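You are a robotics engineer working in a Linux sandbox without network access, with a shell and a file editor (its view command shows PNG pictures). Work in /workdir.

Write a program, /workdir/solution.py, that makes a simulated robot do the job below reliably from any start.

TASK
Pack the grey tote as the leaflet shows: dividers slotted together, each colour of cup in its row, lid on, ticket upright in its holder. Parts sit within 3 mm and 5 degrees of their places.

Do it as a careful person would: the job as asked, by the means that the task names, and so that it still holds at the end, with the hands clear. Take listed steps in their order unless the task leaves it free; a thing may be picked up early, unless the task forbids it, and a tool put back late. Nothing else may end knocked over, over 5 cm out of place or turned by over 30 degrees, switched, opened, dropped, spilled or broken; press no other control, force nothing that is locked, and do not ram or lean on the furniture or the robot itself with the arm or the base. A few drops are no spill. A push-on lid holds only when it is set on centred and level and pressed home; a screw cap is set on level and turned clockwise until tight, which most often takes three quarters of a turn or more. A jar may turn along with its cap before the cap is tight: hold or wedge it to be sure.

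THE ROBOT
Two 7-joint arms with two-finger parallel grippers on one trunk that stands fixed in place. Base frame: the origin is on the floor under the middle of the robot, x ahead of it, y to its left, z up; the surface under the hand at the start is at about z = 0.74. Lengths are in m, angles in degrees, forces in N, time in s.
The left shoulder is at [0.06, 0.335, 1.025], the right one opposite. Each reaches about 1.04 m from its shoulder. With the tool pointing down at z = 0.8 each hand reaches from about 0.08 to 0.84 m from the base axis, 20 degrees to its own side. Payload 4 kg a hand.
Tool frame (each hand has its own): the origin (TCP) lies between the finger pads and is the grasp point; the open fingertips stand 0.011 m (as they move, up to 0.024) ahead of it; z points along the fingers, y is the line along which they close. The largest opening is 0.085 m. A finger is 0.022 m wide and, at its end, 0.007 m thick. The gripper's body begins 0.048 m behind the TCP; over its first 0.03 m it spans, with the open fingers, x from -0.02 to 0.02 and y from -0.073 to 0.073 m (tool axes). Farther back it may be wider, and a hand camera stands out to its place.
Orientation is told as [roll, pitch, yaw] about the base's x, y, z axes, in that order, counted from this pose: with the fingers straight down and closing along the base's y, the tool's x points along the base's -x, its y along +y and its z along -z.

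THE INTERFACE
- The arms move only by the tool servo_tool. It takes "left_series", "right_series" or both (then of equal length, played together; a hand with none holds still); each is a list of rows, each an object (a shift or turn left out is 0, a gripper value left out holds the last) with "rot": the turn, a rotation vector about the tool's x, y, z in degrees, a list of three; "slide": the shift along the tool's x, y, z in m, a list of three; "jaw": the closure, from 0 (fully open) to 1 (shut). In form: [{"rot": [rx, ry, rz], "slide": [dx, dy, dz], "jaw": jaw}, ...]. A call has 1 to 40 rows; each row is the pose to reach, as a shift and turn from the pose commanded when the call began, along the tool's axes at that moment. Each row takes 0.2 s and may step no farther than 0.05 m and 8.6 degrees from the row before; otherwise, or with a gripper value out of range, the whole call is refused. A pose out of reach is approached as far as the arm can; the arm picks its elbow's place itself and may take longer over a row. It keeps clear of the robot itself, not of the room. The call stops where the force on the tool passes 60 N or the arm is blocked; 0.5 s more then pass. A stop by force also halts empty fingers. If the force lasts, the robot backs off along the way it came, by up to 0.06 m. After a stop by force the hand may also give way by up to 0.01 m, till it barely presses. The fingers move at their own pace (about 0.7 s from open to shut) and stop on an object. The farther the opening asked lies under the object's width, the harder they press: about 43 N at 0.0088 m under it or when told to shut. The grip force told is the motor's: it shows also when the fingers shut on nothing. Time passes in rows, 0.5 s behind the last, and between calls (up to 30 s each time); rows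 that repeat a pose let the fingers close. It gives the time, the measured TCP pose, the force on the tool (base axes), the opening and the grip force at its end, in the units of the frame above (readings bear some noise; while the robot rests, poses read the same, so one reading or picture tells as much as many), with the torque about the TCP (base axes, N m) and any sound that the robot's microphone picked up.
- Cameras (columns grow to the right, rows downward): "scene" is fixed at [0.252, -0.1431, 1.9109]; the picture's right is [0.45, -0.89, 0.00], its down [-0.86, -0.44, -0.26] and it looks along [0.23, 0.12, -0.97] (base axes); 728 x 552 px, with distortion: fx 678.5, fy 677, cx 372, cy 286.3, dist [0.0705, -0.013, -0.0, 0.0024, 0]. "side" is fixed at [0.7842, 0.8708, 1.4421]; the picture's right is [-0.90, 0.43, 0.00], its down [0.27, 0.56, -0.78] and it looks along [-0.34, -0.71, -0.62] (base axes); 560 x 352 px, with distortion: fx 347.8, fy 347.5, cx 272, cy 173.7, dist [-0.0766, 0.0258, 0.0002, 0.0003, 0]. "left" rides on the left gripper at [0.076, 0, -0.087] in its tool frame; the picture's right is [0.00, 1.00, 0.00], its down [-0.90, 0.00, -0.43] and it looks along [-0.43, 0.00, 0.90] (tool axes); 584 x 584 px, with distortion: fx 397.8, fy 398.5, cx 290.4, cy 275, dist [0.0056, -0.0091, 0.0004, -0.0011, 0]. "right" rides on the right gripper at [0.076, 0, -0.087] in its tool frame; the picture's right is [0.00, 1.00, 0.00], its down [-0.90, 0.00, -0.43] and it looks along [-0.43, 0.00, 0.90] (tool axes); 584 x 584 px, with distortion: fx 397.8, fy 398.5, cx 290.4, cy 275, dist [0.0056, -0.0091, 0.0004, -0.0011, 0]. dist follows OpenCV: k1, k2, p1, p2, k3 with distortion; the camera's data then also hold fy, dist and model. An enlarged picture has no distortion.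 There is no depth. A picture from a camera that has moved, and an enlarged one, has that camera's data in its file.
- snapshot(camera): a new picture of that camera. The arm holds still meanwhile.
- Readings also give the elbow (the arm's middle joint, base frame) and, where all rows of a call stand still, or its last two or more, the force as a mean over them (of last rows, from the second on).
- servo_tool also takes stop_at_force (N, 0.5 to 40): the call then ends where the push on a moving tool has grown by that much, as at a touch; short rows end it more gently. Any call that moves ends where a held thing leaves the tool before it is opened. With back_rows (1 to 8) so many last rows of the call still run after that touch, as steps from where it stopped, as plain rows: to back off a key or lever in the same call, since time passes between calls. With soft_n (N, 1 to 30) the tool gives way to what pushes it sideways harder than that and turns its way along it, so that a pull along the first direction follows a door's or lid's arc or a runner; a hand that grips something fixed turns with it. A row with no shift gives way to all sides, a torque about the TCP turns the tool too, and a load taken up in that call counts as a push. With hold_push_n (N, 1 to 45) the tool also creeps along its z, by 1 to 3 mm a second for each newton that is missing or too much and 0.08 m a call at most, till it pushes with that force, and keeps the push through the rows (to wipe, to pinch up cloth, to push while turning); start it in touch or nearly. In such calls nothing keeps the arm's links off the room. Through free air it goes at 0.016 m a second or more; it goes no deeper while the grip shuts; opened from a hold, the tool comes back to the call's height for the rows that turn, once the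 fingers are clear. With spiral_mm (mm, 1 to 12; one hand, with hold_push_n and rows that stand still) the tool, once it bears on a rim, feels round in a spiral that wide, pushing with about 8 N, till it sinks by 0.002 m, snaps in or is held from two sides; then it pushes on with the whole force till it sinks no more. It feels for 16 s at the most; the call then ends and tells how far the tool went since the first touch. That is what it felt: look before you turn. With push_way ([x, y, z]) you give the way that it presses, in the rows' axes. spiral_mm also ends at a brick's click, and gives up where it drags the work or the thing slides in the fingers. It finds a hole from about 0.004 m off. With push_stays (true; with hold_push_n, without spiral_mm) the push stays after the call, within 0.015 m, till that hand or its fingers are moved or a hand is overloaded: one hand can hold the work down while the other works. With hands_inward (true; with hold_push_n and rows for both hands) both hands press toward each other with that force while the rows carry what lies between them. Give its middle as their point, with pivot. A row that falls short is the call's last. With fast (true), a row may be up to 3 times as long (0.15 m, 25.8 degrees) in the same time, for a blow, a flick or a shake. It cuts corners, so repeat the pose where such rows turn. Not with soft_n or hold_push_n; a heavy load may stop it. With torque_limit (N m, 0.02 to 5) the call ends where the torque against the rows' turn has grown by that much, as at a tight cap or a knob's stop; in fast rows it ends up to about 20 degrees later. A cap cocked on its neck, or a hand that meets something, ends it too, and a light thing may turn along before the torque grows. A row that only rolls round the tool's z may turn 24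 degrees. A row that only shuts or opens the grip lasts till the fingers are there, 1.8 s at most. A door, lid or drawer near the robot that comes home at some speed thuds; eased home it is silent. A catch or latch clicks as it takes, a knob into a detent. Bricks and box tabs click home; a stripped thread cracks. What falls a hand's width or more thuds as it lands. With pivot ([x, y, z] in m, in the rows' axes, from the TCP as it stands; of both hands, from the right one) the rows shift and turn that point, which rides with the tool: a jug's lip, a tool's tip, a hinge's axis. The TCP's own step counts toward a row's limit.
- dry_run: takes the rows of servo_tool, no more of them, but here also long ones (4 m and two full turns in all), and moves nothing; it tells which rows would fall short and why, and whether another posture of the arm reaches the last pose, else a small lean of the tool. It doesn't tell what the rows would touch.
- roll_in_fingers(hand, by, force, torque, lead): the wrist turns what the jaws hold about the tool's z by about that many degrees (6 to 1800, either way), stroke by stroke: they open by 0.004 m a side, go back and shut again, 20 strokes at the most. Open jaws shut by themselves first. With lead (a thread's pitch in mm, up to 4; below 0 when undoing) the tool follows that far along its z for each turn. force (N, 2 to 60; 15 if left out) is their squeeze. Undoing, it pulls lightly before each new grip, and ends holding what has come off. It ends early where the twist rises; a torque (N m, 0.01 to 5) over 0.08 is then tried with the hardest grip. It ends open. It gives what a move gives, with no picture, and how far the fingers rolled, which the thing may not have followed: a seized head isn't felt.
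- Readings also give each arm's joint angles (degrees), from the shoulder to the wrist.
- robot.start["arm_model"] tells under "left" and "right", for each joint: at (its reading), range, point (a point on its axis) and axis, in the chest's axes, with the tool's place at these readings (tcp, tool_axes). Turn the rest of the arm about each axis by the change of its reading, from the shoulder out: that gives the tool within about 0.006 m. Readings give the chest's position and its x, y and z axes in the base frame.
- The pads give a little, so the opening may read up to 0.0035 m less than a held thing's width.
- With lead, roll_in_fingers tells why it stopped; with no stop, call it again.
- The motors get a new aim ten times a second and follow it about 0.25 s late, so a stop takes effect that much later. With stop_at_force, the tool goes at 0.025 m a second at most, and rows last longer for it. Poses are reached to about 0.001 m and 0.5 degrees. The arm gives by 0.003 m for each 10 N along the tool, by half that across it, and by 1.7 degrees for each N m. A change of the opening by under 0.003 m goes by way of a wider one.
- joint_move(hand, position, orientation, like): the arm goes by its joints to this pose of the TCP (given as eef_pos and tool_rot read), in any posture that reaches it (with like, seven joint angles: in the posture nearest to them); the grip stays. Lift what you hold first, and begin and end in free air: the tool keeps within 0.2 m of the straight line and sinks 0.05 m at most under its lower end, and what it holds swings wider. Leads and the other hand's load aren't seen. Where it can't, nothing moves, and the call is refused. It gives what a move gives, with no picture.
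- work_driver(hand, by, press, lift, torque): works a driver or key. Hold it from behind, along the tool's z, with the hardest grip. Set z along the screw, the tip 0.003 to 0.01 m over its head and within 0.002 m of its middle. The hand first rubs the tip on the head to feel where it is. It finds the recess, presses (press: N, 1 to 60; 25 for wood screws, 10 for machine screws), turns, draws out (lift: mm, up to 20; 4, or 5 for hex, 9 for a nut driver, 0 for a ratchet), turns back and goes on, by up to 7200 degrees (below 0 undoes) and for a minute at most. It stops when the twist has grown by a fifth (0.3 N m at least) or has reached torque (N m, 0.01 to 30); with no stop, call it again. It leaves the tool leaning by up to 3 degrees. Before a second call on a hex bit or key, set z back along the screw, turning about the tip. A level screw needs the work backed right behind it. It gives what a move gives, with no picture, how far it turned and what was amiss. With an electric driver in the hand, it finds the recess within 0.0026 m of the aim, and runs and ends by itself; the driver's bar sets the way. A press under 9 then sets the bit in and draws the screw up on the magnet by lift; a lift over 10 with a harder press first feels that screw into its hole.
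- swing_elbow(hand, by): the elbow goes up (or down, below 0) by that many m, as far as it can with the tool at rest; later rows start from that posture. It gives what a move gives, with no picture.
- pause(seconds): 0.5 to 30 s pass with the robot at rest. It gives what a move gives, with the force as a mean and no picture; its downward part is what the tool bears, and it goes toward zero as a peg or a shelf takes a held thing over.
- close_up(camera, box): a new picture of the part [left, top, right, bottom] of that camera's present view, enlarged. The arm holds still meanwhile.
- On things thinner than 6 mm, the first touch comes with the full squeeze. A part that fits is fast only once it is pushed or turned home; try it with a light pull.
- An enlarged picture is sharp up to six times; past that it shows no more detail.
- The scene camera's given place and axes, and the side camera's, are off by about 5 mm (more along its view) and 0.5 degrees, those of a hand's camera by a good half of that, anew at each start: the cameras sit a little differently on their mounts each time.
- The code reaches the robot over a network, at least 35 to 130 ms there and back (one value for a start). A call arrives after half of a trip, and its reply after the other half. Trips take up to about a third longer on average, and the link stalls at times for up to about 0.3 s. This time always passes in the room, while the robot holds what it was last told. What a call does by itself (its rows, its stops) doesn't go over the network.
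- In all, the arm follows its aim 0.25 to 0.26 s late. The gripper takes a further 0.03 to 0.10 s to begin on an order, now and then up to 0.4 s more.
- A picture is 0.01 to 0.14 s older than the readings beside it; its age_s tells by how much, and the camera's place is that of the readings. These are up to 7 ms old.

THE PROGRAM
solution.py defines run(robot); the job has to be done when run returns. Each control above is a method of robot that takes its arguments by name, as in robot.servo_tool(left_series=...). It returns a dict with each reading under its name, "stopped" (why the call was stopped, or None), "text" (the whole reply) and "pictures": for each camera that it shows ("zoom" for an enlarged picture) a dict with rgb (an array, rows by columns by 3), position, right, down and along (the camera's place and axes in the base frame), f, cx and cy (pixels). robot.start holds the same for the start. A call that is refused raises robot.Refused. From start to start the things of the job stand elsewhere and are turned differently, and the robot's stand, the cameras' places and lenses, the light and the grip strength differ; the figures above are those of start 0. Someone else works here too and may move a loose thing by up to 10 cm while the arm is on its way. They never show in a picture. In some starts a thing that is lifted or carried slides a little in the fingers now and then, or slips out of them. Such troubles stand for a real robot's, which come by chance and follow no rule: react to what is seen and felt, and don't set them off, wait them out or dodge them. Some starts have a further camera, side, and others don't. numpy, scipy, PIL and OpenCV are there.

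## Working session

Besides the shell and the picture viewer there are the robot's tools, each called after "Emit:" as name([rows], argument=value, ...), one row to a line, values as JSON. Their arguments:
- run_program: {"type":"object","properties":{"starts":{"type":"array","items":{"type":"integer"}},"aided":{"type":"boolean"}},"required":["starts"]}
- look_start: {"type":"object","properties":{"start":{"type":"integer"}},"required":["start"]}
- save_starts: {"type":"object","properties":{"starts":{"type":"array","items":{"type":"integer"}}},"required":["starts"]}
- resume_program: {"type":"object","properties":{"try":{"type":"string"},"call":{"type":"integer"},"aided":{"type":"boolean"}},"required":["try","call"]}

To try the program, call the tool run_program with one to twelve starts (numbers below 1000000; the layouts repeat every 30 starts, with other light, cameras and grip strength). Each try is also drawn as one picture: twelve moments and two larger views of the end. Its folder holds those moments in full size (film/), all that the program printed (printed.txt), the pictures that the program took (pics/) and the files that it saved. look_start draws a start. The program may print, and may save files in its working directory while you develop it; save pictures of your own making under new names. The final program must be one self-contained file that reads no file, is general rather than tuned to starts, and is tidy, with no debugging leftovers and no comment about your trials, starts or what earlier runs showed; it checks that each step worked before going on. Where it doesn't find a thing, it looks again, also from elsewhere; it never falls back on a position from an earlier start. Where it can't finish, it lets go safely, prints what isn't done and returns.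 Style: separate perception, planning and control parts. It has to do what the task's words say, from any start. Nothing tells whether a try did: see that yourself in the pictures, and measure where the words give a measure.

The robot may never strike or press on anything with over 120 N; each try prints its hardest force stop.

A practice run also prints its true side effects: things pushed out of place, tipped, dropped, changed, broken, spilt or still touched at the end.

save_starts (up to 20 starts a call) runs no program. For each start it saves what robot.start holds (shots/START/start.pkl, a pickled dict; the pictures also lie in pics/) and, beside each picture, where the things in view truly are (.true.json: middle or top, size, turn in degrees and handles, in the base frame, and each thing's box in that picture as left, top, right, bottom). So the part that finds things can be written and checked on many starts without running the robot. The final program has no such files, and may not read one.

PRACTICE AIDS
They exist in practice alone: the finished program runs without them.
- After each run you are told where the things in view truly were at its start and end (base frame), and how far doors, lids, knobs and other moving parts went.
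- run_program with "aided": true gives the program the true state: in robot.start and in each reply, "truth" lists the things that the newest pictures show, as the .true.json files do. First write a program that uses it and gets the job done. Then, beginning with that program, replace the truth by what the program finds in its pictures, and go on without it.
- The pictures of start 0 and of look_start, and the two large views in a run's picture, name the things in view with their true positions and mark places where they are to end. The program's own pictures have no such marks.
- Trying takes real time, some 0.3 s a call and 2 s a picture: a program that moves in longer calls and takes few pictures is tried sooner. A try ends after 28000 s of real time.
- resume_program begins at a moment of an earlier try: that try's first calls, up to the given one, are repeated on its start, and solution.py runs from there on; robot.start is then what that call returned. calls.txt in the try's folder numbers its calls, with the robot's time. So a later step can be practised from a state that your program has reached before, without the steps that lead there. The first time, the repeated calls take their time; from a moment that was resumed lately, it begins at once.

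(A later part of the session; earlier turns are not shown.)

```bash
cd /workdir && cat src/g_control.py && cat dev/x_debug.py && cat dev/t.py && cat dev/sum.sh dev/ctx.sh dev/ed.py dev/build.sh
```

```text
# ================================================================== control


class Setback(Exception):
    """A step went wrong; the scene has to be looked at again before going on."""


class Lost(Setback):
    """What the hand held has left it."""


def jaw_for(opening):
    """The closure that gives this opening."""
    return float(np.interp(opening / MM, (0, 13, 16.7, 25.5, 34.4, 55.5, 59.5, 85), (1, 0.845, 0.8, 0.7, 0.6, 0.35, 0.3, 0)))


class Arm:
    """One arm: its readings, its moves and its camera.

    Rows count from the commanded pose, which is not told; aim estimates it. Each
    move ends with an error of its own, so aim takes over only a share of that.
    """

    def __init__(self, robot, side):
        self.robot, self.side, self.mount = robot, side, Mount()
        self.load, self.grip = None, None
        self.read(robot.start)
        self.aim = self.tool

    def read(self, reply):
        def value(name):
            return reply[f"{self.side}_{name}"]

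        axes = Rotation.from_euler("xyz", value("tool_rot"), degrees=True).as_matrix()
        self.tool = Pose(value("eef_pos"), axes @ DOWN)
        self.opening, self.force = value("width"), np.array(value("wrist_force"))
        self.elbow = np.array(value("elbow"))
        roll = value("joint angles")[6] * DEG
        self.twist = bearing(self.side, self.tool) + np.pi + (-roll if self.side == "left" else roll)

    @property
    def sag(self):
        """How far the elbow has swung away from straight up, about the line from shoulder to wrist."""
        way = unit(wrist(self.tool) - SHOULDERS[self.side])
        return angle_between(np.cross(way, self.elbow - SHOULDERS[self.side]), np.cross(way, Z))

    @property
    def bulk(self):
        return bulk(self.opening, self.load)

    def send(self, rows, **options):
        """Plays rows; tells why they were stopped, if they were."""
        reply = self.robot.servo_tool(**{f"{self.side}_series": rows}, **options)
        self.read(reply)
        if reply["stopped"] or "hold_push_n" in options:
            self.aim = self.tool
        if self.load and "left the tool" in (reply["stopped"] or ""):
            raise (Setback if self.holds() else Lost)(f"the {self.load.name} slipped in the fingers")
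        return reply["stopped"]

    def follow(self, goals, stride, swivel, opening=None, **options):
        poses = list(path(self.side, self.aim, self.twist, goals, stride, swivel))
        for first in range(0, len(poses), 16):
            if len(poses) > 9 and not options and self.sag > 20 * DEG:
                self.raise_elbow()
            steps = [self.aim.step_to(pose) for pose in poses[first:first + 16]]
            rows = [{"slide": step[:3].tolist(), "rot": (step[3:] / DEG).tolist()} for step in steps]
            if opening is not None:
                rows[0]["jaw"] = jaw_for(opening)
            stopped = self.send(rows, **options)
            if stopped:
                return stopped
            self.aim = self.aim @ Pose.of(steps[-1])
        error = self.aim.step_to(self.tool)
        self.aim = self.aim @ Pose.of(error * (1 if norm(error[:3]) > 0.012 else 0.4 if len(poses) == 1 else 0.15))
        return None

    def move(self, *goals, stride=0.035, opening=None):
        """Moves through free air by way of these poses."""
        stopped = self.follow(goals, stride, 7 * DEG, opening)
        if not stopped and norm(self.tool.p - goals[-1].p) > 0.012:
            self.raise_elbow()
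            stopped = self.follow(goals[-1:], 0.01, 3 * DEG)
        if stopped or norm(self.tool.p - goals[-1].p) > 0.02:
            raise Setback(f"the {self.side} arm did not get there: {stopped or 'it fell short'}")

    def feel(self, goal, force, stride=0.005):
        """Moves slowly to the goal; tells whether it met this force on the way."""
        return bool(self.follow([goal], stride, 3 * DEG, stop_at_force=force))

    def settle(self, goal, within=0.6 * MM):
        """Corrects what is left of the last move's error."""
        for _ in range(6):
            error = self.tool.step_to(goal)
            if norm(error[:3] @ self.tool.R[:2].T) < within and norm(error[:3]) < 2 * within \
                    and norm(error[3:]) < 0.3 * DEG:
                break
            self.move(goal, stride=0.005)

    def lower(self, goal, clearance, force):
        """Comes straight down on the goal, slowly over the last stretch; gives the height that is left."""
        above = goal.shifted(Z * clearance)
        self.move(above, stride=0.012)
        self.settle(above, MM)
        self.feel(goal, force, 0.02)
        return self.tool.p[2] - goal.p[2]

    def thread(self, goal, way, span, within):
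        """Feels for a narrow opening just under the load, up to span mm either way; tells whether it sank in."""
        height = self.tool.p[2] + 2 * MM
        for offset in [0] + sorted(range(-span, span + 1), key=abs):
            aim = goal.shifted(way * offset * MM)
            self.settle(Pose((*aim.p[:2], height), aim.R), 0.5 * MM)
            if not self.feel(aim.shifted(Z * (height - aim.p[2] - 8 * MM)), 3.5, 2 * MM):
                self.feel(aim, 5, 3 * MM)
            if self.tool.p[2] - goal.p[2] < within:
                return True
            height = self.tool.p[2] + 3 * MM
        return False

    def press(self, force, rows=6):
        """Presses straight down, then eases off; gives the height reached."""
        down = -Z @ self.tool.R
        self.send([{"slide": [0, 0, 0]}] * rows, hold_push_n=force, push_way=down.tolist())
        reached = self.tool.p[2]
        self.send([{"slide": (-down * force * 0.5 * MM).tolist()}])
        return reached

    def set_fingers(self, opening):
        self.send([{"jaw": jaw_for(opening)}])

    def holds(self):
        return self.grip is not None and self.grip.reads[0] < self.opening < self.grip.reads[1]

    def may_hold(self):
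        """Fingers that are spread within a cup can give way, so their opening does not prove that it is gone."""
        return self.load is not None and (self.holds() or self.grip.sunk > 0)

    def check_hold(self):
        if not self.may_hold():
            raise Lost(f"the {self.load.name} is not in the fingers")

    def raise_elbow(self):
        self.read(self.robot.swing_elbow(hand=self.side, by=0.15))

    def look(self):
        picture = self.robot.snapshot(camera=self.side)["pictures"][self.side]
        return View(picture, self.mount, self.opening, self.grip.sunk if self.load else 0.0)


class Mover:
    """Takes the arms about the scene, clear of what stands in it."""

    def __init__(self, robot, scene):
        self.scene = scene
        self.arms = {side: Arm(robot, side) for side in SHOULDERS}

    def arm(self, side):
        """The arm of this side, with the other one out of its way."""
        self.park(self.arms[opposite(side)])
        return self.arms[side]

    def arm_at(self, spot):
        """The arm whose hand is nearest to this spot, with the other one out of its way."""
        return self.arm(min(self.arms, key=lambda side: norm((self.arms[side].tool.p - spot)[:2])))

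    def park(self, arm):
        if norm(arm.tool.p - PARKS[arm.side].p) > 0.03:
            self.travel(arm, [PARKS[arm.side]])

    def lift(self, arm, spare=0.0):
        """Raises the hand until it and its load are clear of all things, with this height to spare."""
        clear = self.scene.terrain().hover(arm.tool, arm.bulk).shifted(Z * spare)
        if clear.p[2] > arm.tool.p[2] + 8 * MM:
            arm.move(clear, stride=0.012)

    def travel(self, arm, goals, opening=None):
        """Goes to the first of the goals to which there is a clear way."""
        terrain = self.scene.terrain()
        points = arm.bulk if opening is None else np.concatenate([arm.bulk, bulk(opening)])
        if not terrain.room(arm.tool(points)):
            arm.move(terrain.hover(arm.tool, points), stride=0.012)
        for goal in itertools.islice(goals, 4):
            way = route(arm.side, arm.tool, arm.twist, goal, terrain, points)
            if way:
                return arm.move(*way, opening=opening)
        raise Setback(f"the {arm.side} arm has no clear way")

    def hover(self, arm, tool, opening=None):
        points = arm.bulk if opening is None else bulk(opening)
        self.travel(arm, [self.scene.terrain().hover(tool, points)], opening)

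    def look_at(self, arm, target, distance, slant=(0, 0, 0), twists=None, opening=None):
        points = arm.bulk if opening is None else bulk(opening)
        self.travel(arm, viewpoints(arm.side, arm.tool, np.array(target), distance, self.scene.terrain(),
                                    points, slant, twists), opening)
        return arm.look()


# ---- development only
import pickle, time, traceback
_log = open('log.txt', 'w'); _data = []; _n = [0]; _t0 = time.time(); _job = [None]
np.set_printoptions(precision=1, suppress=True, linewidth=200)
def log(*a): print(f'[{_n[0]}]', *a, file=_log, flush=True)
def _fmt(p): return f'{p.p*1000} yaw {p.yaw/DEG:.1f} tilt {p.tilt/DEG:.1f}'
_K = np.array([1e3, 1e3, 1e3, 57.3, 57.3, 57.3])
_fp = find_packed
def find_packed(part, views, place):
    r = _fp(part, views, place); log('PACKED', part.name, r and place.step_to(r) * _K); return r
_hc = held_cup
def held_cup(view, expected):
    r = _hc(view, expected); log('HELD', None if r is expected else expected.step_to(r) * _K); return r
class _Robot:
    def __init__(s, r): s.r = r; s.start = r.start; s.Refused = r.Refused
    def __getattr__(s, name):
        f = getattr(s.r, name)
        def call(**k):
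            d = f(**k); _n[0] += 1
            if name != 'snapshot':
                side = k.get('hand') or ('left' if 'left_series' in k else 'right'); rows = k.get(side + '_series', [])
                w = np.array(d[side + '_eef_pos']) - WRIST * (Rotation.from_euler('xyz', d[side + '_tool_rot'], degrees=True).as_matrix() @ DOWN)[:, 2] - SHOULDERS[side]
                e = np.array(d[side + '_elbow']) - SHOULDERS[side]; u = unit(w); dev = angle_between(e - u * (e @ u), Z - u * u[2]) / DEG
                log('  ', name[:5], side[0], len(rows), {a: b for a, b in k.items() if a in ('stop_at_force', 'hold_push_n')} or '', np.array(d[side + '_eef_pos']) * 1000, f"w{d[side+'_width']*1000:.1f} el{dev:.0f} F", np.array(d[side + '_wrist_force']), 'STOP ' + d['stopped'][:75] if d['stopped'] else '', ' '.join('SOUND ' + l[:90] for l in d['text'].split('\n') if any(w in l.lower() for w in ('sound', 'click', 'thud', 'heard'))))
            return d
        return call
_look = Arm.look
def _look2(s):
    v = _look(s); stack = [f.name for f in traceback.extract_stack()[:-1] if f.name not in ('run', '_run', '<module>', 'wrapped', '_run_code', '_run_module_as_main', 'run_path', '_run_module_code', 'look_at', 'attempt', 'main', 'serve') and 'solution' in f.filename][-4:]
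    _data.append(dict(call=_n[0], side=s.side, p=s.tool.p, R=s.tool.R, opening=s.opening, mount=(s.mount.error.p, s.mount.error.R), known=s.mount.known, tag='/'.join(stack), sunk=s.grip.sunk if s.load else 0.0,
                      scene=_dump(_job[0].scene), load=s.load and (s.load.kind, s.load.pose.p, s.load.pose.R)))
    pickle.dump(_data, open('data.pkl', 'wb')); log('   look', len(_data) - 1, s.side[0], _data[-1]['tag']); return v
Arm.look = _look2
def _dump(sc):
    P = lambda p: p and (p.p, p.R)
    return dict(tote=P(sc.tote), leaflet=P(sc.leaflet), border=sc.border, loose=[(q.kind, P(q.pose), q.colour) for q in sc.loose], packed=[(q.kind, P(q.pose), q.colour, P(q.place)) for q in sc.packed])
def _wrap(cls, name, before=None, after=None):
    f = getattr(cls, name)
    def wrapped(*a, **k):
        if before: before(*a, **k)
        try: r = f(*a, **k)
        except Setback as e:
            if not hasattr(e, 'seen'): e.seen = 1; log('SETBACK', name, e)
            raise
        if after: after(r, *a, **k)
        return r
    setattr(cls, name, wrapped)
_wrap(Packer, '__init__', after=lambda r, s, robot: _job.__setitem__(0, s))
_wrap(Packer, 'take', lambda s, t, *a: log('TAKE', t.part.name, _fmt(t.part.pose), t.side, f'cost {t.cost:.2f} free {t.grip.free} pitch {np.arctan2(-t.grip.tool.R[0,2],-t.grip.tool.R[2,2])/DEG:.0f}'))
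_wrap(Scout, 'take_stock', after=lambda r, s, v: [log('STOCK', p.name, _fmt(p.pose)) for p in s.scene.loose] + [log('STOCK flats', len(s.scene.flats), 'cloth', len(s.scene.cloth), 'tote', _fmt(s.scene.tote))])
_wrap(Scout, 'measure', after=lambda r, s, p, v: log('MEASURE', p.name, _fmt(p.pose), 'shift', (p.pose.p - r.inverse()(p.pose.p)) * 1000))
_wrap(Scene, 'move_tote', lambda s, p: log('TOTE', _fmt(p)))
_wrap(Arm, 'lower', after=lambda r, *a: log(f'LOWER left {r*1000:.1f}'))
_wrap(Arm, 'thread', after=lambda r, s, g, *a: log(f'THREAD {r} left {(s.tool.p[2]-g.p[2])*1000:.1f}'))
_wrap(Arm, 'set_fingers', after=lambda r, s, o: s.grip and o == s.grip.hold and log(f'GRIP {s.opening*1000:.1f}'))
_wrap(Packer, 'attempt', lambda s, name, step: log('STEP', name, f't={time.time()-_t0:.0f} cpu={time.process_time():.0f}'))
_wrap(Packer, 'regroup', lambda s, t: log('REGROUP', t))
_wrap(Packer, 'tamp', after=lambda r, s, d: log('TAMP', _fmt(d.pose)))
_wrap(Arm, 'press', after=lambda r, *a: log(f'PRESS {r*1000:.1f}'))
_run = run
def run(robot):
    try: _run(_Robot(robot))
    except Exception: traceback.print_exc(file=_log); _log.flush(); raise
    log('END', f't={time.time()-_t0:.0f} cpu={time.process_time():.0f}')
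"""helpers for offline tests of the src parts"""
import sys, glob, json, os, re, time
sys.path.insert(0,'/workdir/dev')
import numpy as np, cv2
from util import loadpic, truth, mont
src=''.join(open(f).read() for f in sorted(glob.glob('/workdir/src/*.py')))
open('/tmp/sol.py','w').write(src); sys.path.insert(0,'/tmp')
import importlib, sol
from sol import *
np.set_printoptions(precision=2,suppress=True,linewidth=160)
def mkview(png,mount=None,opening=0.085):
    v=View(loadpic(png),mount or Mount(),opening); v.name=png; return v
def draw(view,items=(),mask=True,scale=1):
    im=np.clip(view.rgb[:,:,::-1]*1.2,0,255).astype(np.uint8).copy()
    if mask: im[view.free<.5,2]=np.minimum(im[view.free<.5,2].astype(int)+50,255)
    im=cv2.resize(im,None,fx=scale,fy=scale,interpolation=cv2.INTER_CUBIC)
    for it in items:
        pose,model=it[:2]; col=it[2] if len(it)>2 else (0,0,255)
        for u,v in (place_edges(view,pose,model)[1]+.5)*scale-.5:
            if 0<=u<im.shape[1]-1 and 0<=v<im.shape[0]-1: im[int(round(v)),int(round(u))]=col
    return im
def survey(s,run='010'):
    d=f'/workdir/runs/{run}_start{s}/pics'; ml,mr=Mount(),Mount()
    return [mkview(f,ml) for f in sorted(glob.glob(d+'/*_left.png'))[1:3]]+[mkview(f,mr) for f in sorted(glob.glob(d+'/*_right.png'))[1:5]]
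def true_tote(s):
    t=[t for t in truth(s%30) if 'tote' in t['name']][0]
    return Pose.flat(*t['centre'][:2],0.74,t['yaw']*DEG)@Pose((0,.0035,0))
def show(p): return f"{np.round(p.p*1000,1)} yaw {p.yaw/DEG:.2f} tilt {p.tilt/DEG:.2f}"
import pickle
def runviews(run,s):
    d=f'/workdir/runs/{run}_start{s}'; data=pickle.load(open(d+'/data.pkl','rb')); fs=[f for f in sorted(glob.glob(d+'/pics/*.png')) if '/000_' not in f]
    ms={'left':Mount(),'right':Mount()}; out=[]
    for f,e in zip(fs,data):
        v=mkview(f,ms[e['side']],e['opening']); v.tag=e['tag']; v.side=e['side']; v.tool=Pose(e['p'],e['R']); v.exact=Pose(e['pos'],e['axes']); v.opening=e['opening']; out.append(v)
    return out,ms
def mstep(m): return np.round(Pose().step_to(m.error)*[1e3,1e3,1e3,57.3,57.3,57.3],2)
def P(t): return t and Pose(*t)
def replay(run,s=None):
    d=glob.glob(f'/workdir/runs/{run}_start{s if s is not None else "*"}')[0]; data=pickle.load(open(d+'/data.pkl','rb')); fs=[f for f in sorted(glob.glob(d+'/pics/*.png'),key=lambda f:int(os.path.basename(f).split('_')[0])) if '/000_' not in f]
    class L:
        def __len__(s): return len(data)
        def __getitem__(s,i):
            if isinstance(i,slice): return [s[k] for k in range(len(data))[i]]
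            e=data[i]; m=Mount(); m.error=Pose(*e['mount']); m.known=e['known']
            if not m.known:
                k=[q for q in data if q['side']==e['side'] and q['known']]
                if k: m.error=Pose(*k[0]['mount'])
            v=View(loadpic(fs[i]),m,e['opening'],e['sunk']); v.name=fs[i]; v.tag=e['tag']; v.side=e['side']; v.tool=Pose(e['p'],e['R']); v.opening=e['opening']; sc=e['scene']
            v.scene=Scene(P(sc['tote']),P(sc['leaflet']),[Part(k,P(p),c) for k,p,c in sc['loose']],[Part(k,P(p),c,P(q)) for k,p,c,q in sc['packed']],border=sc['border'])
            v.load=e['load'] and Part(e['load'][0],Pose(*e['load'][1:])); return v
    return L()
def sheet(ims,cols=4,scale=1,out='v/a.png'):
    ims=[cv2.resize(i,None,fx=scale,fy=scale,interpolation=cv2.INTER_AREA if scale<1 else cv2.INTER_CUBIC) for i in ims]; ims+=[0*ims[0]]*(-len(ims)%cols)
    cv2.imwrite('/workdir/'+out,np.vstack([np.hstack(ims[i:i+cols]) for i in range(0,len(ims),cols)]))
#!/bin/bash
# usage: dev/sum.sh run   -> short digest of each try
for d in /workdir/runs/$1_start*; do f=$d/log.txt
echo "== $(basename $d) $(tail -1 $f | cut -c1-60) takes $(grep -c TAKE $f) sweeps $(( $(grep -c 'look.*sweep' $f) / 8 )) | $(tail -1 $d/printed.txt | cut -c1-70)"
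grep "REGROUP\|SOUND\|THREAD\|Traceback\|Error" $f | sed 's/\].*SOUND/] SOUND/' | cut -c1-110 | head -${N:-8}
done
#!/bin/bash
# usage: dev/ctx.sh run start pattern before after [nth]
f=/workdir/runs/$1_start$2/log.txt; n=$(grep -n -- "$3" $f | sed -n "${6:-1}p" | cut -d: -f1)
sed -n "$((n-$4)),$((n+$5))p" $f | sed 's/stopped in row/row/; s/ (left hand)//; s/ (right hand)//; s/the force on the tool changed.*asked/force/; s/; the commanded pose.*\( SOUND\)/\1/; s/; the commanded.*//; s/stop_at_force/saf/; s/    servo/ s/' | cut -c1-${W:-130}
def sub(f,a,b):
    import glob
    f=glob.glob(f'/workdir/src/{f}_*.py')[0] if len(f)==1 else f
    s=open(f).read(); assert s.count(a)==1,(f,a,s.count(a)); open(f,'w').write(s.replace(a,b))
def between(f,a,b,new):
    """replace from the start of a up to (not including) b"""
    import glob
    f=glob.glob(f'/workdir/src/{f}_*.py')[0] if len(f)==1 else f
    s=open(f).read(); assert s.count(a)==1,(f,a,s.count(a)); i=s.index(a); k=s.index(b,i+1) if b else len(s); open(f,'w').write(s[:i]+new+s[k:])
#!/bin/bash
# usage: dev/build.sh [extra.py]  -> solution.py
cd /workdir; cat src/*.py "$@" > solution.py; python3 -m py_compile solution.py && rm -rf __pycache__ && wc -l solution.py
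```

```bash
cd /workdir && cat src/c_find.py
```

```text
# ------------------------------------------------------ seeking from above


class Ground:
    """A level grid on which pictures are laid flat to seek shapes in them."""

    def __init__(self, middle=(0.66, 0.0), span=(0.48, 0.80), cell=2 * MM):
        self.cell = cell
        self.shape = tuple(fft.next_fast_len(int(2 * half / cell)) for half in span)
        self.origin = np.array(middle[:2]) - np.array(self.shape) * cell / 2
        self.places = self.origin + np.moveaxis(np.indices(self.shape), 0, -1) * cell

    def field(self, views, height, feature):
        """A feature of the flattened pictures, as a mean over those that show the place."""
        points = np.dstack([self.places, np.full(self.shape, height)])
        total, count = 0, 0
        for view in views:
            pixels = view.project(points)
            shown = cv2.erode(view.shows(pixels).astype(np.float32), None)
            total, count = total + feature(view.sample(view.rgb, pixels)) * shown, count + shown
        return total / np.maximum(count, 1)

    def match(self, values, points, weights, yaws, turning=False):
        """Best score and yaw, at each place, of a template of weighted points.

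        With turning, values and weights are edge directions as doubled angles.
        """
        spectrum = fft.fft2(values.astype(np.complex64))
        best, best_yaw = np.full(self.shape, -np.inf), np.zeros(self.shape)
        for yaw in yaws:
            cells = np.round(Pose.flat(0, 0, 0, yaw)(points)[:, :2] / self.cell).astype(int) % self.shape
            kernel = np.zeros(self.shape, np.complex64)
            np.add.at(kernel, tuple(cells.T), weights * (np.exp(2j * yaw) if turning else 1))
            score = fft.ifft2(spectrum * fft.fft2(kernel).conj()).real
            best_yaw[score > best] = yaw
            best = np.maximum(best, score)
        return best, best_yaw

    def peaks(self, score, yaw, least, spacing, most):
        """The best separate places of a match, as level poses on the table."""
        score, found = score.copy(), []
        while len(found) < most and score.max() > least:
            cell = np.unravel_index(score.argmax(), self.shape)
            found.append(Pose.flat(*self.places[cell], TABLE, yaw[cell]))
            score[norm(self.places - self.places[cell]) < spacing] = -np.inf
        return found

    def seek_outline(self, views, height, edges, yaws, least, spacing, most):
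        """Level poses at which the pictures show these edges at this height."""
        directions = -(edges[:, 1, 0] + 1j * edges[:, 1, 1]) ** 2 / len(edges)
        matched = self.match(self.field(views, height, edge_directions), edges[:, 0], directions, yaws, True)
        return self.peaks(*matched, least, spacing, most)


def edge_directions(rgb):
    slope = (cv2.Sobel(rgb, -1, 0, 1, scale=1 / 8) + 1j * cv2.Sobel(rgb, -1, 1, 0, scale=1 / 8))
    doubled = (slope ** 2).mean(-1)
    doubled *= 1 / (np.abs(doubled) + 30)
    return cv2.GaussianBlur(doubled.real, (0, 0), 0.8) + 1j * cv2.GaussianBlur(doubled.imag, (0, 0), 0.8)


def paleness(rgb):
    return np.clip((rgb.min(-1) - 70) / 50, 0, 1)


def yellowness(rgb):
    return np.clip(((rgb[..., :2].min(-1) - rgb[..., 2]) / (rgb.sum(-1) + 30) - 0.16) / 0.08, 0, 1)


def pale_ridges(rgb):
    pale = np.ascontiguousarray(rgb.min(-1))
    return np.clip(cv2.morphologyEx(pale, cv2.MORPH_TOPHAT, np.ones((5, 5))) / (pale + 10) / 0.4, 0, 1)


def median_colour(views, points):
    colours = np.concatenate([view.colours(points) for view in views])
    return np.median(colours, 0) if len(colours) >= 4 else np.full(3, np.nan)


def patch(size, height, middle=(0, 0), count=6):
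    """A small level grid of points."""
    ticks = np.linspace(-0.5, 0.5, count)
    return np.array([(middle[0] + u * size[0], middle[1] + v * size[1], height) for u in ticks for v in ticks])


# ------------------------------------------------------------ tote and lid

BOX_OUTLINE = np.concatenate([edges for _, edges in rectangle(TOTE, 0)])
HALF_CIRCLE = np.arange(0, 180, 2.5) * DEG


def handle_contrast(views, lid):
    """Brightness of the place of a lid's handle against the lid around it."""
    handle = median_colour(views, lid(patch(HANDLE * 0.6, LID[2] + HANDLE[2])))
    around = median_colour(views, lid(np.concatenate([patch((0.12, 0.02), LID[2], (0, y)) for y in (-0.05, 0.05)])))
    return handle.mean() / around.mean()


def find_tote(views, ground, lid=None, yaws=HALF_CIRCLE):
    """The open tote's pose; which way round it stands is left open."""
    best, spread = (0.6, None), slack(10, 10, 3, 0.05, 0.05, 3)
    for guess in ground.seek_outline(views, TABLE + TOTE[2], BOX_OUTLINE, yaws, 0.12, 0.05, 6):
        if lid is None or norm((guess.p - lid.pose.p)[:2]) > 0.15:
            fits = [fit_edges([view], tote_edges, guess, spread, 10) for view in views]
            support = sum(fit.support * fit.shown for fit in fits) / (sum(fit.shown for fit in fits) + 25)
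            if support > best[0]:
                best = support, max(fits, key=lambda fit: fit.support * fit.shown).pose
    return best[1] and Pose.flat(*best[1].p[:2], TABLE, best[1].yaw)


def holder_darkness(views, tote):
    """How dark the place of the ticket holder is against what lies beside it; None if unseen."""
    ratios = []
    for view in views:
        if tote.local(view.camera.p)[1] < HOLDER_LOW[1] - 0.03:
            middle, beside = (
                median_colour([view], tote([(x, y * MM, HOLDER_HIGH[2]) for x in xs for y in (-92, -93, -94)])).mean()
                for xs in (np.linspace(-0.025, 0.025, 8), (-0.06, -0.05, -0.042, 0.042, 0.05, 0.06)))
            ratios.append(middle / beside)
    return np.nanmedian(ratios) if np.isfinite(ratios).any() else None


def find_lid(views):
    guesses = Ground(cell=3 * MM).seek_outline(views, TABLE + BOARD + LID[2], BOX_OUTLINE, HALF_CIRCLE, 0.15, 0.05, 6)
    fits = [fit_edges(views, lid_edges, guess.shifted(Z * BOARD), slack(10, 10, 4, 2, 2, 3), 10) for guess in guesses]
    fits = [fit for fit in fits if fit.good(0.4, 60) and handle_contrast(views, fit.pose) < 0.6]
    return Part("lid", max(fits, key=lambda fit: fit.support).pose) if fits else None


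def find_leaflet(views):
    """The middle of the leaflet's foot, x pointing the way that it leans."""
    half = LEAFLET[1] / 2
    paper = patch((0.02, 2 * half - 0.01), 0, (0.018, 0), 12)
    front = patch((0.02, 2 * half), 0, (-0.018, 0), 12)
    ends = np.concatenate([patch((0.02, 0.02), 0, (0.005, side * (half + 0.025))) for side in (-1, 1)])
    weights = np.repeat([1 / len(paper), -0.8 / len(front), -0.2 / len(ends)], [len(paper), len(front), len(ends)])
    ground = Ground(cell=4 * MM)
    matched = ground.match(ground.field(views, TABLE + 5 * MM, paleness), np.concatenate([paper, front, ends]),
                           weights, np.arange(-40, 41, 2) * DEG)
    return next(iter(ground.peaks(*matched, 0.4, 1, 1)), None)


# ---------------------------------------------------- dividers and ticket


def find_standing_dividers(views, ground):
    """The dividers that stand on the board: light lines of the right length at their height."""
    ridges = ground.field(views, TABLE + BOARD + LONG[2], pale_ridges).astype(np.float32)
    count, labels = cv2.connectedComponents((ridges > 0.55).astype(np.uint8))
    along, tries = np.arange(-0.24, 0.24, MM), []
    for label in np.flatnonzero(np.bincount(labels.ravel(), minlength=count) > 20)[1:]:
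        way, middle = cv2.fitLine(ground.places[labels == label], cv2.DIST_HUBER, 0, MM, 0.001).reshape(2, 2)
        for yaw in heading(way) + np.arange(-2, 2.1, 0.5) * DEG:
            places = middle + along[:, None] * level(yaw)[:2]
            profile = View.sample(ridges, ((places - ground.origin) / ground.cell)[:, ::-1]) - 0.4
            for kind, size in DIVIDERS.items():
                sums = np.convolve(profile, np.ones(round((size[0] - 2 * CHAMFER) / MM)), "same")
                tries.append((sums.max(), kind, Pose.flat(*places[sums.argmax()], TABLE + BOARD, yaw)))
    tried, found = [], []
    for score, kind, guess in sorted(tries, key=lambda item: -item[0]):
        if score > 35 and all((np.abs(other.local(guess.p))[:2] > (0.2, 0.015)).any() for other in tried):
            tried.append(guess)
            fit = fit_edges(views, strip_edges(DIVIDERS[kind]), guess, slack(4, 3, 1, 0.1, 0.3, 2), 4)
            if fit.good(0.45, 60) and seen_share(views, fit.pose(patch((0.15, 0.04), 0))[None], woodiness)[0] > 0.3:
                found.append(Part(kind, fit.pose))
    return found


def find_standing_ticket(views, ground):
    middle = TABLE + BOARD + TICKET[2] / 2
    yellow = cv2.GaussianBlur(ground.field(views, middle, yellowness), (0, 0), 3)
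    face = np.array([(x, 0, z) for x in np.linspace(-26, 26, 6) for z in np.linspace(16, 66, 6)]) * MM
    around = np.array([(x, 0, z) for x, z in [(s * 36, z) for s in (-1, 1) for z in (20, 35, 50, 65)]
                       + [(x, 77) for x in (-25, -10, 10, 25)]]) * MM
    shifts, fits = level_shifts(0.024, 0.002), []
    for spot in ground.peaks(yellow, 0 * yellow, 0.08, 0.06, 3):
        best = 0.15, None
        for yaw in HALF_CIRCLE[::2]:
            pose = Pose.flat(*spot.p[:2], TABLE + BOARD, yaw)
            score = (seen_share(views, pose(face) + shifts[:, None], yellowness)
                     - seen_share(views, pose(around) + shifts[:, None], yellowness))
            if score.max() > best[0]:
                best = score.max(), pose.shifted(shifts[score.argmax()])
        if best[1]:
            fits.append((best[0], fit_ticket(views, ticket_edges, best[1], slack(5, 5, 1, 2, 0.3, 5))))
    return Part("ticket", max(fits, key=lambda item: item[0] * item[1].support)[1].pose) if fits else None


def fit_ticket(views, model, guess, spread):
    """Fits the ticket to its yellow patch first, as its print and the wood have edges of their own."""
    patches = [view.silhouette(yellowness, guess(SOLIDS["ticket"][0])) for view in views]
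    rough = fit_edges(patches, model, guess, spread, 20)
    return replace(rough, pose=fit_edges(views, model, rough.pose, slack(0.5, 0.5, 0.5, 0.5, 0.2, 0.5), 2).pose)


def seen_share(views, points, feature):
    """Mean of a colour feature over each row of points, where they are shown."""
    total, count = 0, 1e-6
    for view in views:
        pixels = view.project(points)
        shown = view.shows(pixels)
        total, count = total + (feature(view.sample(view.rgb, pixels)) * shown).sum(1), count + shown.sum(1)
    return total / count


# -------------------------------------------------------------------- cups

SURE = 0.55
CUP_MIDDLE = Z * CUP_HEIGHT / 2
ON_ITS_SIDE = Pose((0, 0, 21.5 * MM), turn(Y * 87 * DEG)) @ Pose(-CUP_MIDDLE)
UPSIDE_DOWN = Pose(Z * CUP_HEIGHT, turn(Y * np.pi))
CUP_SIDE = np.concatenate([
    line((a[0] - CUP_HEIGHT / 2, side * a[1], 0), (b[0] - CUP_HEIGHT / 2, side * b[1], 0), trim=MM)
    for a, b in (((0, 0), CUP_PROFILE[0]), CUP_PROFILE[[1, 2]], CUP_PROFILE[[2, 3]], CUP_PROFILE[[3, 5]],
                 (CUP_PROFILE[5], (CUP_HEIGHT, 0))) for side in (-1, 1)])


def colour_name(rgb):
    red, green, blue = rgb / rgb.sum()
    if blue - max(red, green) > 0.1:
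        return "blue"
    if green - (red + blue) / 2 > 0.038 and green > red:
        return "green"
    return "white" if max(red, green, blue) - min(red, green, blue) < 0.085 else None


def paired_colours(views, pixel_pairs):
    """Colours at two sets of pixels in each view, where it shows both of a pair."""
    pairs = []
    for view in views:
        pixels = np.stack(pixel_pairs(view), 1)
        pairs.append(view.sample(view.rgb, pixels)[view.shows(pixels).all(1)])
    return np.moveaxis(np.concatenate(pairs), 1, 0)


def rim_evidence(views, pose):
    """Colour of a standing cup, and the share of its rim that is lighter than the hollow."""
    rings = [pose(circle(radius * MM, CUP_HEIGHT, 48)) for radius in (21.7, 17.5)]
    rim, hollow = paired_colours(views, lambda view: [view.project(points) for points in rings])
    if len(rim) < 20:
        return None, 0.0
    return colour_name(np.median(rim + hollow, 0)), np.mean(rim.max(1) > 1.1 * hollow.max(1))


def body_evidence(views, pose):
    """Colour of a cup seen from outside, and how well its body stands out as one patch."""
    def inside_and_outside(view):
        border, middle = view.project(pose(outline(view, pose, CUP_POINTS)[:, 0])), view.project(pose(CUP_MIDDLE))
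        return [middle + (border - middle) * share for share in (0.72, 1.2)]

    inside, outside = (np.log(colours + 12) for colours in paired_colours(views, inside_and_outside))
    if len(inside) < 25:
        return None, 0.0
    name = colour_name(np.exp(np.median(inside, 0)) - 12)
    gain = inside - outside
    if name == "blue":
        return name, np.mean(gain[:, 2] - gain[:, 0] > 0.3)
    greener = (gain[:, 1] - gain[:, 0] > 0.25) & (name == "green")
    return name, np.mean(greener | (gain[:, 1:].mean(1) > 0.15))


def cup_slack(pose):
    return slack(3, 5, 5, 8, 2, 0.01) if 1 < pose.tilt < 2 else slack(5, 5, 4, 0.3, 0.3, 0.01)


def scanned(views, model, poses, span):
    """Each pose at its best small level shift, the best borne out first."""
    nearest = min(norm(view.camera.p - poses[0].p) for view in views)
    shifts, tries = level_shifts(span, np.clip(nearest / 200, MM, 2 * MM)), []
    for pose in poses:
        scores = scan(views, model, pose, shifts)
        tries.append((scores.max(), pose.shifted(shifts[scores.argmax()])))
    return [pose for _, pose in sorted(tries, key=lambda item: -item[0])]


def standing_cup(views, spot, span=0.008, levels=(TABLE, TABLE + BOARD)):
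    """Colour, pose and certainty of a cup that stands near this spot, on one of the levels."""
    guesses = [scanned(views, cup_rim_edges, [Pose((*spot[:2], height))], span)[0] for height in levels]
    fit = max((fit_edges(views, cup_rim_edges, guess, slack(5, 5, 0.2, 0.05, 0.05, 0.01), 4) for guess in guesses),
              key=lambda fit: fit.support)
    colour, evidence = rim_evidence(views, fit.pose)
    return colour, fit.pose, evidence * fit.support ** 0.5


def fallen_cup(views, guesses, span=0.008, reaches=(4,)):
    fits = [fit_edges(views, cup_edges, guess, cup_slack(guess), reach)
            for guess in scanned(views, cup_edges, guesses, span)[:3] for reach in reaches]
    fit = max(fits, key=lambda fit: fit.support)
    colour, evidence = body_evidence(views, fit.pose)
    return colour, fit.pose, evidence * fit.support ** 0.5


def find_cups(views, ground, hidden=()):
    """The cups on the table, but for those whose image falls on one of the hidden solids."""
    sights = [view.without(*hidden) for view in views]
    rim = ring((CUP_RADIUS + CUP_BORE) / 2, 0)
    spots = ground.seek_outline(views, TABLE + BOARD / 2 + CUP_HEIGHT, rim, [0], 0.22, 0.03, 40)
    spots += ground.seek_outline(views, TABLE + CUP_RADIUS, CUP_SIDE, np.arange(0, 360, 15) * DEG, 0.28, 0.03, 40)
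    fallen = [UPSIDE_DOWN] + [Pose.flat(0, 0, 0, yaw * DEG) @ ON_ITS_SIDE for yaw in range(0, 360, 15)]
    found = []
    for spot in spots:
        foot = Pose(spot.p + Z * BOARD / 2)
        probe = foot(circle(0.008, 0.7 * CUP_HEIGHT, 4))
        showing = [view for view, sight in zip(views, sights) if sight.shows(view.project(probe)).all()]
        if showing and all(norm(foot(CUP_MIDDLE) - pose(CUP_MIDDLE)) > 0.03 for _, pose, score in found if score > 0.7):
            found.append(standing_cup(showing, foot.p))
            if found[-1][2] < 0.6:
                found.append(fallen_cup(showing, [foot @ rest for rest in fallen]))
    cups = []
    for colour, pose, score in sorted(found, key=lambda item: -item[2]):
        if colour and score > SURE and all(norm(pose(CUP_MIDDLE) - cup.middle) > 0.038 for cup in cups):
            cups.append(Part("cup", pose, colour))
    return cups


# ------------------------------------------------------------- the table top


def woodiness(rgb):
    return np.clip(((rgb[..., 0] - rgb[..., 2]) / (rgb.sum(-1) + 30) - 0.03) / 0.04, 0, 1)


def blueness(rgb):
    return np.clip(((rgb[..., 2] - rgb[..., :2].max(-1)) / (rgb.sum(-1) + 30) - 0.08) / 0.04, 0, 1)


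def disc(radius, cell):
    return cv2.getStructuringElement(cv2.MORPH_ELLIPSE, (2 * round(radius / cell) + 1,) * 2)


def find_cloth(views):
    """Places that are covered by blue cloth."""
    ground = Ground()
    blue = (ground.field(views, TABLE + 0.02, blueness) > 0.4).astype(np.uint8)
    wide = cv2.morphologyEx(blue, cv2.MORPH_OPEN, disc(0.04, ground.cell))
    return ground.places[cv2.dilate(wide, disc(0.015, ground.cell)) > 0]


def find_flats(views, things):
    """Spots, among these points of things on the table, that lie wholly on a board or wholly off it."""
    ground = Ground(cell=5 * MM)
    wood, seen = (ground.field(views, TABLE + BOARD / 2, feature) for feature in (woodiness, lambda rgb: 1))
    among = np.zeros(ground.shape, np.uint8)
    cells = np.round((things[:, :2] - ground.origin) / ground.cell).astype(np.int32)
    cv2.fillConvexPoly(among, cv2.convexHull(cells[:, ::-1].copy()), 1)
    flats = []
    for height, even in ((TABLE + BOARD, wood > 0.7), (TABLE, wood < 0.2)):
        inside = cv2.erode(among * even * (seen > 0), disc(0.035, ground.cell)) > 0
        flats += [np.append(place, height) for place in ground.places[::6, ::6][inside[::6, ::6]]]
    return flats


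# ------------------------------------------------------- measuring close by

MODELS = {"long divider": strip_edges(LONG), "short divider": strip_edges(SHORT),
          "lid": lid_edges, "ticket": ticket_edges}


def remeasure_cup(cup, views):
    if cup.upright:
        levels = (TABLE + TOTE_FLOOR,) if cup.place else (TABLE, TABLE + BOARD)
        colour, pose, score = standing_cup(views, cup.pose.p, 0.012, levels)
    else:
        turned = [Pose(cup.middle, turn(Z * angle * DEG)) @ Pose(-cup.middle) @ cup.pose for angle in (0, -12, 12)]
        colour, pose, score = fallen_cup(views, turned, 0.012, (4, 12))
    return pose if colour == cup.colour and score > (SURE if cup.upright else SURE / 2) else None


def remeasure_divider(divider, views):
    """The first view has to show the divider whole, since only its ends tell where its middle is."""
    guess, model = divider.pose, MODELS[divider.kind]
    if not divider.place:
        seen = [part.pose for part in find_standing_dividers(views[:1], Ground(guess.p, (0.25, 0.25)))
                if part.kind == divider.kind and (np.abs(guess.local(part.pose.p)) < (0.08, 0.01, 1)).all()]
        if not seen:
            return None
        guess = Pose.flat(*seen[0].p, guess.yaw + wrap(seen[0].yaw - guess.yaw, np.pi))
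    fit = fit_edges(views, model, guess, slack(4, 3, 0.7, 0.1, 0.2, 2), 5)
    return fit.pose if fit.good(0.45) else None


def remeasure_lid(lid, views):
    fit = fit_edges(views, lid_edges, scanned(views[:1], lid_edges, [lid.pose], 0.008)[0], slack(5, 5, 3, 1.5, 1.5, 2), 6)
    return fit.pose if fit.good(0.45) else None


def remeasure_ticket(ticket, views):
    """The first two views have to show its faces."""
    fit = fit_ticket(views[:2], ticket_top_edges if ticket.place else ticket_edges, ticket.pose, slack(8, 8, 1, 3, 0.3, 6))
    return fit.pose if fit.good(0.4) else None


def remeasure(part, views):
    """The part's pose from close views, the last of which must bear it out; None if it is not there."""
    pose = {"cup": remeasure_cup, "lid": remeasure_lid, "ticket": remeasure_ticket}.get(
        part.kind, remeasure_divider)(part, views)
    model = MODELS.get(part.kind, cup_rim_edges if part.upright else cup_edges)
    last = pose and fit_edges(views[-1:], model, pose, slack(1.5, 1.5, 1.5, 1, 1, 1.5), 6)
    return pose if last and (last.shown < 15 or last.support > 0.35) else None


def track_tote(views, tote, covered):
    """The tote's pose if it stands about where it stood, else None; covered tells that its lid is on."""
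    model, frame = (lid_edges, LID_PLACE) if covered else (tote_edges, Pose())
    fit = fit_edges(views, model, tote @ frame, slack(1.5, 1.5, 0.3, 0.03, 0.03, 0.7), 9)
    return Pose.flat(*fit.pose.p[:2], TABLE, fit.pose.yaw) if fit.good(0.55, 12) else None


def find_packed(part, views, place):
    """The pose of a part that should be at this place in the tote; None if it is not there."""
    if part.kind == "cup":
        colour, pose, score = standing_cup(views, place.p, 0.006, place.p[2:])
        return Pose(pose.p, place.R) if colour == part.colour and score > 0.45 else None
    if part.kind in DIVIDERS:
        rises = Z * np.arange(-2, 30, 0.5)[:, None] * MM
        scores = scan(views, MODELS[part.kind], place, rises) - rises[:, 2]
        fit = fit_edges(views, MODELS[part.kind], place.shifted(rises[scores.argmax()]), slack(0.3, 0.2, 3, 0.1, 2, 0.1), 5)
    elif part.kind == "lid":
        fit = fit_edges(views, lid_edges, place, slack(3, 3, 4, 3, 3, 3), 10)
    else:
        fit = fit_ticket(views, ticket_top_edges, place, slack(2, 1, 8, 3, 3, 1))
    return fit.pose if fit.good(0.45) else None


def held_cup(view, expected):
    """The pose of a cup that hangs on the fingers, as far as it can be made out."""
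    fit = fit_edges([view], cup_edges, expected, slack(2, 1, 3, 1.5, 1.5, 0.01), 12)
    return fit.pose if fit.good(0.3) else expected
```

```bash
cd /workdir && cat src/b_view.py
```

```text
# =============================================================== perception
# ---------------------------------------------------------------- pictures


class Mount:
    """How a hand's camera truly sits, against its given place."""

    SLACK = np.array([3 * MM] * 3 + [0.35 * DEG] * 3)

    def __init__(self):
        self.error = Pose()
        self.known = False


class View:
    """A picture of a hand's camera, with its geometry."""

    def __init__(self, picture, mount, opening, sunk=0.0):
        """sunk tells how far the fingertips are hidden inside what they hold."""
        self.paint(picture["rgb"])
        left, _, right = np.linalg.svd(np.stack([picture[axis] for axis in ("right", "down", "along")], 1))
        self.given = Pose(picture["position"], left @ right)
        self.mount = mount
        self.focal = np.array([picture["f"], picture.get("fy", picture["f"])])
        self.centre = np.array([picture["cx"], picture["cy"]])
        self.lens = picture.get("dist", np.zeros(5))
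        self.free = np.zeros(self.rgb.shape[:2], np.float32)
        self.free[3:-3, 3:-3] = 1
        tool = self.given @ CAMERA.inverse()
        for part in hand_parts(opening)[:11]:
            self.cover(tool(np.minimum(part, (1, 1, fingertip(opening) - sunk))), 5 if mount.known else 14)

    def paint(self, rgb):
        self.rgb = cv2.GaussianBlur(rgb.astype(np.float32), (0, 0), 0.7)
        self.slopes = [cv2.Sobel(self.rgb, -1, *order, scale=1 / 8) for order in ((1, 0), (0, 1))]

    @property
    def camera(self):
        return self.given @ self.mount.error

    def project(self, points):
        local = self.camera.local(points)
        x, y = np.moveaxis(np.clip(local[..., :2] / np.maximum(local[..., 2:], 1e-3), -2, 2), -1, 0)
        k1, k2, p1, p2, k3 = self.lens
        r2 = np.minimum(x * x + y * y, 1.5)
        scale = 1 + r2 * (k1 + r2 * (k2 + r2 * k3))
        bent = (x * scale + 2 * p1 * x * y + p2 * (r2 + 2 * x * x),
                y * scale + 2 * p2 * x * y + p1 * (r2 + 2 * y * y))
        return np.stack(bent, -1) * self.focal + self.centre

    def hull(self, points):
        """Pixels round the image of a convex thing, and which of its points they are."""
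        pixels = self.project(points).astype(np.float32)
        order = cv2.convexHull(pixels, returnPoints=False).ravel()
        return pixels[order], order

    def cover(self, points, margin=3):
        """Marks the image of a convex thing as hiding what lies behind it."""
        outline = np.round(self.hull(points)[0]).astype(np.int32)
        cv2.fillConvexPoly(self.free, outline, 0)
        cv2.polylines(self.free, [outline], True, 0, 2 * margin)

    def without(self, *things):
        """A copy of this view in which these convex things are covered."""
        other = copy.copy(self)
        other.free = self.free.copy()
        for points in things:
            other.cover(points)
        return other

    def silhouette(self, feature, points):
        """A copy of this view that shows only a convex patch of some colour, the one near these points."""
        near, drawn = np.zeros((2,) + self.free.shape, np.uint8)
        cv2.fillConvexPoly(near, np.round(self.hull(points)[0]).astype(np.int32), 1)
        count, labels = cv2.connectedComponents(cv2.morphologyEx(
            (feature(self.rgb) > 0.5).astype(np.uint8), cv2.MORPH_OPEN, np.ones((3, 3))))
        sizes = np.bincount(labels[near > 0], minlength=count) * (np.arange(count) > 0)
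        if sizes.max() > 30:
            cv2.fillConvexPoly(drawn, cv2.convexHull(np.argwhere(labels == sizes.argmax())[:, ::-1].astype(np.int32)), 100)
        other = copy.copy(self)
        other.paint(np.dstack([drawn] * 3))
        return other

    @staticmethod
    def sample(image, pixels):
        grid = pixels.reshape(len(pixels), -1, 2).astype(np.float32)
        return cv2.remap(image, grid, None, cv2.INTER_LINEAR).reshape(pixels.shape[:-1] + image.shape[2:])

    def shows(self, pixels):
        return self.sample(self.free, pixels) > 0.99

    def colours(self, points):
        """Colours at those of the points that the picture shows."""
        pixels = self.project(points)
        return self.sample(self.rgb, pixels)[self.shows(pixels)]

    def edge_strength(self, pixels, normals, bright):
        """How clearly an edge with these normals runs through the pixels.

        Where bright is not 0, it tells on which side the edge must be lighter.
        """
        gx, gy = (self.sample(slope, pixels) for slope in self.slopes)
        nx, ny = normals[..., :1], normals[..., 1:]
        across, along = gx * nx + gy * ny, gy * nx - gx * ny
        strength = np.where(bright == 0, norm(across) / np.sqrt(3), across.mean(-1) * bright)
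        return strength - 0.5 * norm(along) / np.sqrt(3)


# ------------------------------------------------------------- edge models
# A model lists the edges that a view shows of a thing, in the thing's frame:
# an array of (point, tangent, way to the lighter side or 0) for each sample.


def line(start, end, bright=(0, 0, 0), spacing=4 * MM, trim=2 * MM):
    start, end = np.array(start, float), np.array(end, float)
    length = norm(end - start)
    along = np.linspace(trim, length - trim, max(3, int(length / spacing)))
    way = (end - start) / length
    return np.stack(np.broadcast_arrays(start + along[:, None] * way, way, np.array(bright, float)), 1)


def ring(radius, height, bright=0, count=36):
    out = circle(1, 0, count)
    return np.stack([out * radius + Z * height, np.cross(Z, out), out * bright], 1)


def rectangle(size, height, bright=0, **style):
    """The four sides of a level rectangle, each with its outward direction."""
    for out, along in ((X, Y), (-X, Y), (Y, X), (-Y, X)):
        middle, half = out * size / 2 + Z * height, along * size / 2
        yield out, line(middle - half, middle + half, -out * bright, **style)


def outline(view, pose, points, count=56):
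    """Edge samples round the image of a convex thing."""
    pixels, order = view.hull(pose(points))
    loop = points[np.append(order, order[0])]
    lengths = norm(np.roll(pixels, -1, 0) - pixels) + 1e-6
    ends = np.cumsum(lengths)
    at = (np.arange(count) + 0.5) / count * ends[-1]
    index = np.searchsorted(ends, at)
    sides = loop[index + 1] - loop[index]
    share = (ends[index] - at) / lengths[index]
    return np.stack([loop[index + 1] - sides * share[:, None], unit(sides), np.zeros((count, 3))], 1)


def rim_edges(size, eye):
    """Top edges of a box that stand out against what lies below."""
    return [edges for out, edges in rectangle(size, size[2], trim=6 * MM) if out @ eye < abs(out) @ size / 2]


def tote_edges(view, pose):
    eye = pose.local(view.camera.p)
    edges = []
    for out, outer in rectangle(TOTE, TOTE[2], 1, trim=6 * MM):
        edges.append(outer if out @ eye < abs(out) @ TOTE / 2 else outer[::4])
    return np.concatenate(edges)


def lid_edges(view, pose):
    edges = rim_edges(LID, pose.local(view.camera.p))
    handle = outline(view, pose, corners(*block(HANDLE, LID[2])))
    return np.concatenate(edges + [handle])


def strip_edges(size):
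    """Model of a divider seen from above: its top face is a light strip between the chamfered corners."""
    x, y, z = size[0] / 2 - CHAMFER, size[1] / 2, size[2]
    edges = np.concatenate(
        [line((-x, side * y, z), (x, side * y, z), -side * Y) for side in (-1, 1)]
        + [line((side * x, -0.4 * MM, z), (side * x, 0.4 * MM, z), -side * X, trim=0) for side in (-1, 1)])
    return lambda view, pose: edges


def ticket_edges(view, pose):
    return outline(view, pose, SOLIDS["ticket"][0], 90)


def ticket_top_edges(view, pose):
    """The edges of the ticket that stand out over the lid."""
    edges = outline(view, pose, SOLIDS["ticket"][0], 150)
    return edges[edges[:, 0, 2] > 0.052]


CUP_RIM, CUP_LIP = ring(CUP_RADIUS, CUP_HEIGHT), ring(CUP_BORE, CUP_HEIGHT, 1)


def cup_edges(view, pose):
    edges, eye = outline(view, pose, CUP_POINTS), pose.local(view.camera.p)
    if eye[2] - CUP_HEIGHT < 0.3 * norm(eye):
        return edges
    near = CUP_RIM[:, 0, :2] @ eye[:2] > CUP_RADIUS ** 2
    return np.concatenate([edges, CUP_RIM[near], CUP_LIP])


def cup_rim_edges(view, pose):
    return np.concatenate([CUP_RIM, CUP_LIP])


# ------------------------------------------------------------ fitting edges


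def place_edges(view, pose, model):
    """A model's samples as points, pixels, image normals and lighter sides."""
    edges = model(view, pose)
    points = pose(edges[:, 0])
    pixels, ahead, aside = view.project(points + 1e-4 * np.stack([0 * points, *(
        edges[:, k] @ pose.R.T for k in (1, 2))]))
    normals = unit(ahead - pixels) @ [[0, 1], [-1, 0]]
    return points, pixels, normals, np.sign(((aside - pixels) * normals).sum(1))


def match_edges(view, pose, model, reach):
    """Seeks the picture's edge within reach (pixels) of each sample shown.

    Gives the samples that found one (in the thing's frame), where they found
    it, their normals, and how many samples were shown.
    """
    points, pixels, normals, bright = place_edges(view, pose, model)
    shown = view.shows(pixels)
    if not shown.any():
        return np.zeros((0, 3)), np.zeros((0, 2)), np.zeros((0, 2)), 0
    points, pixels, normals, bright = points[shown], pixels[shown], normals[shown], bright[shown]
    offsets = np.arange(-np.ceil(reach) - 1, np.ceil(reach) + 1.1, 0.5)
    probes = pixels[:, None] + normals[:, None] * offsets[:, None]
    strength = view.edge_strength(probes, normals[:, None], bright[:, None])
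    before, here, after = strength[:, :-4], strength[:, 2:-2], strength[:, 4:]
    peaks = (here >= strength[:, 1:-3]) & (here > strength[:, 3:-1]) & (here > 2.0)
    merit = np.sqrt(np.abs(here)) * peaks * np.exp(-0.7 * (offsets[2:-2] / reach) ** 2)
    best = np.arange(len(points)), merit.argmax(1)
    bend = np.minimum(before[best] - 2 * here[best] + after[best], -1e-6)
    offset = offsets[2:-2][best[1]] + np.clip(0.5 * (before[best] - after[best]) / bend, -0.5, 0.5)
    found = merit[best] > 0
    return pose.local(points[found]), (pixels + normals * offset[:, None])[found], normals[found], shown.sum()


@dataclass
class Fit:
    pose: Pose
    support: float
    shown: int
    doubt: np.ndarray

    def good(self, support=0.6, shown=30):
        return self.support >= support and self.shown >= shown


def slack(x, y, z, roll, pitch, yaw):
    """How far a guess may be off, in mm and degrees along the thing's axes."""
    return np.array([x * MM, y * MM, z * MM, roll * DEG, pitch * DEG, yaw * DEG])


def fit_edges(views, model, guess, spread, reach=8.0, mounts=()):
    """Moves a model until its edges lie on those of the pictures.

    The given mounts are adjusted along with the pose. Very close pictures show
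    more than the model holds, so their pixels are counted in coarser grains.
    """
    pose = guess
    grains = [np.clip(0.16 / norm(guess(model(view, guess)[:, 0]) - view.camera.p).min(), 1, 2.2) for view in views]
    sigma = np.concatenate([spread] + [Mount.SLACK] * len(mounts))
    reaches = [reach * 0.6 ** k for k in range(8) if reach * 0.6 ** k > 2] + [2.0, 1.5]
    for span in reaches:
        matches = [match_edges(view, pose, model, span * grain) for view, grain in zip(views, grains)]
        for _ in range(4):
            rows, errors = [], []
            for view, grain, (local, seen, normals, _) in zip(views, grains, matches):
                points, camera, normals = pose(local), view.camera, normals / grain
                rays = camera.local(points)
                pull = normals * view.focal / rays[:, 2:]
                pull = np.column_stack([pull, -(pull * rays[:, :2]).sum(1) / rays[:, 2]])
                own = pull @ camera.R.T @ pose.R
                moves = np.hstack([pull, np.cross(rays, pull)])
                rows.append(np.hstack([own, np.cross(local, own)] + [-moves * (view.mount is m) for m in mounts]))
                errors.append(((view.project(points) - seen) * normals).sum(1))
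            rows, errors = np.vstack(rows), np.concatenate(errors)
            weights = 1 / (1 + (3 * errors / span) ** 2) ** 2 / (span / 1.5) ** 2
            drift = np.concatenate([guess.step_to(pose)] + [Pose().step_to(m.error) for m in mounts])
            stiffness = rows.T * weights @ rows + np.diag(sigma ** -2.0)
            step = -np.linalg.solve(stiffness, rows.T @ (weights * errors) + drift / sigma ** 2)
            pose = pose @ Pose.of(step[:6])
            for k, mount in enumerate(mounts, 1):
                mount.error = mount.error @ Pose.of(step[6 * k:6 * k + 6])
    shown = sum(match[3] for match in matches)
    support = (np.abs(errors) < 0.8).sum() / max(shown, 1)
    return Fit(pose, support, shown, np.sqrt(np.diag(np.linalg.inv(stiffness))))


def scan(views, model, pose, shifts):
    """How well a model's edges are borne out at each of these small shifts."""
    total, count = np.zeros(len(shifts)), np.zeros(len(shifts))
    for view in views:
        points, pixels, normals, bright = place_edges(view, pose, model)
        middle = points.mean(0)
        probes = pixels + (view.project(middle + shifts) - view.project(middle))[:, None]
        strength = np.maximum(view.edge_strength(probes, normals, bright), 0)
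        shown = view.shows(probes)
        total += (strength / (strength + 5) * shown).sum(1)
        count += shown.sum(1)
    return total / (count + 15)


def level_shifts(span, step):
    ticks = np.arange(-span, span + step / 2, step)
    return np.array([(x, y, 0) for x in ticks for y in ticks])
```

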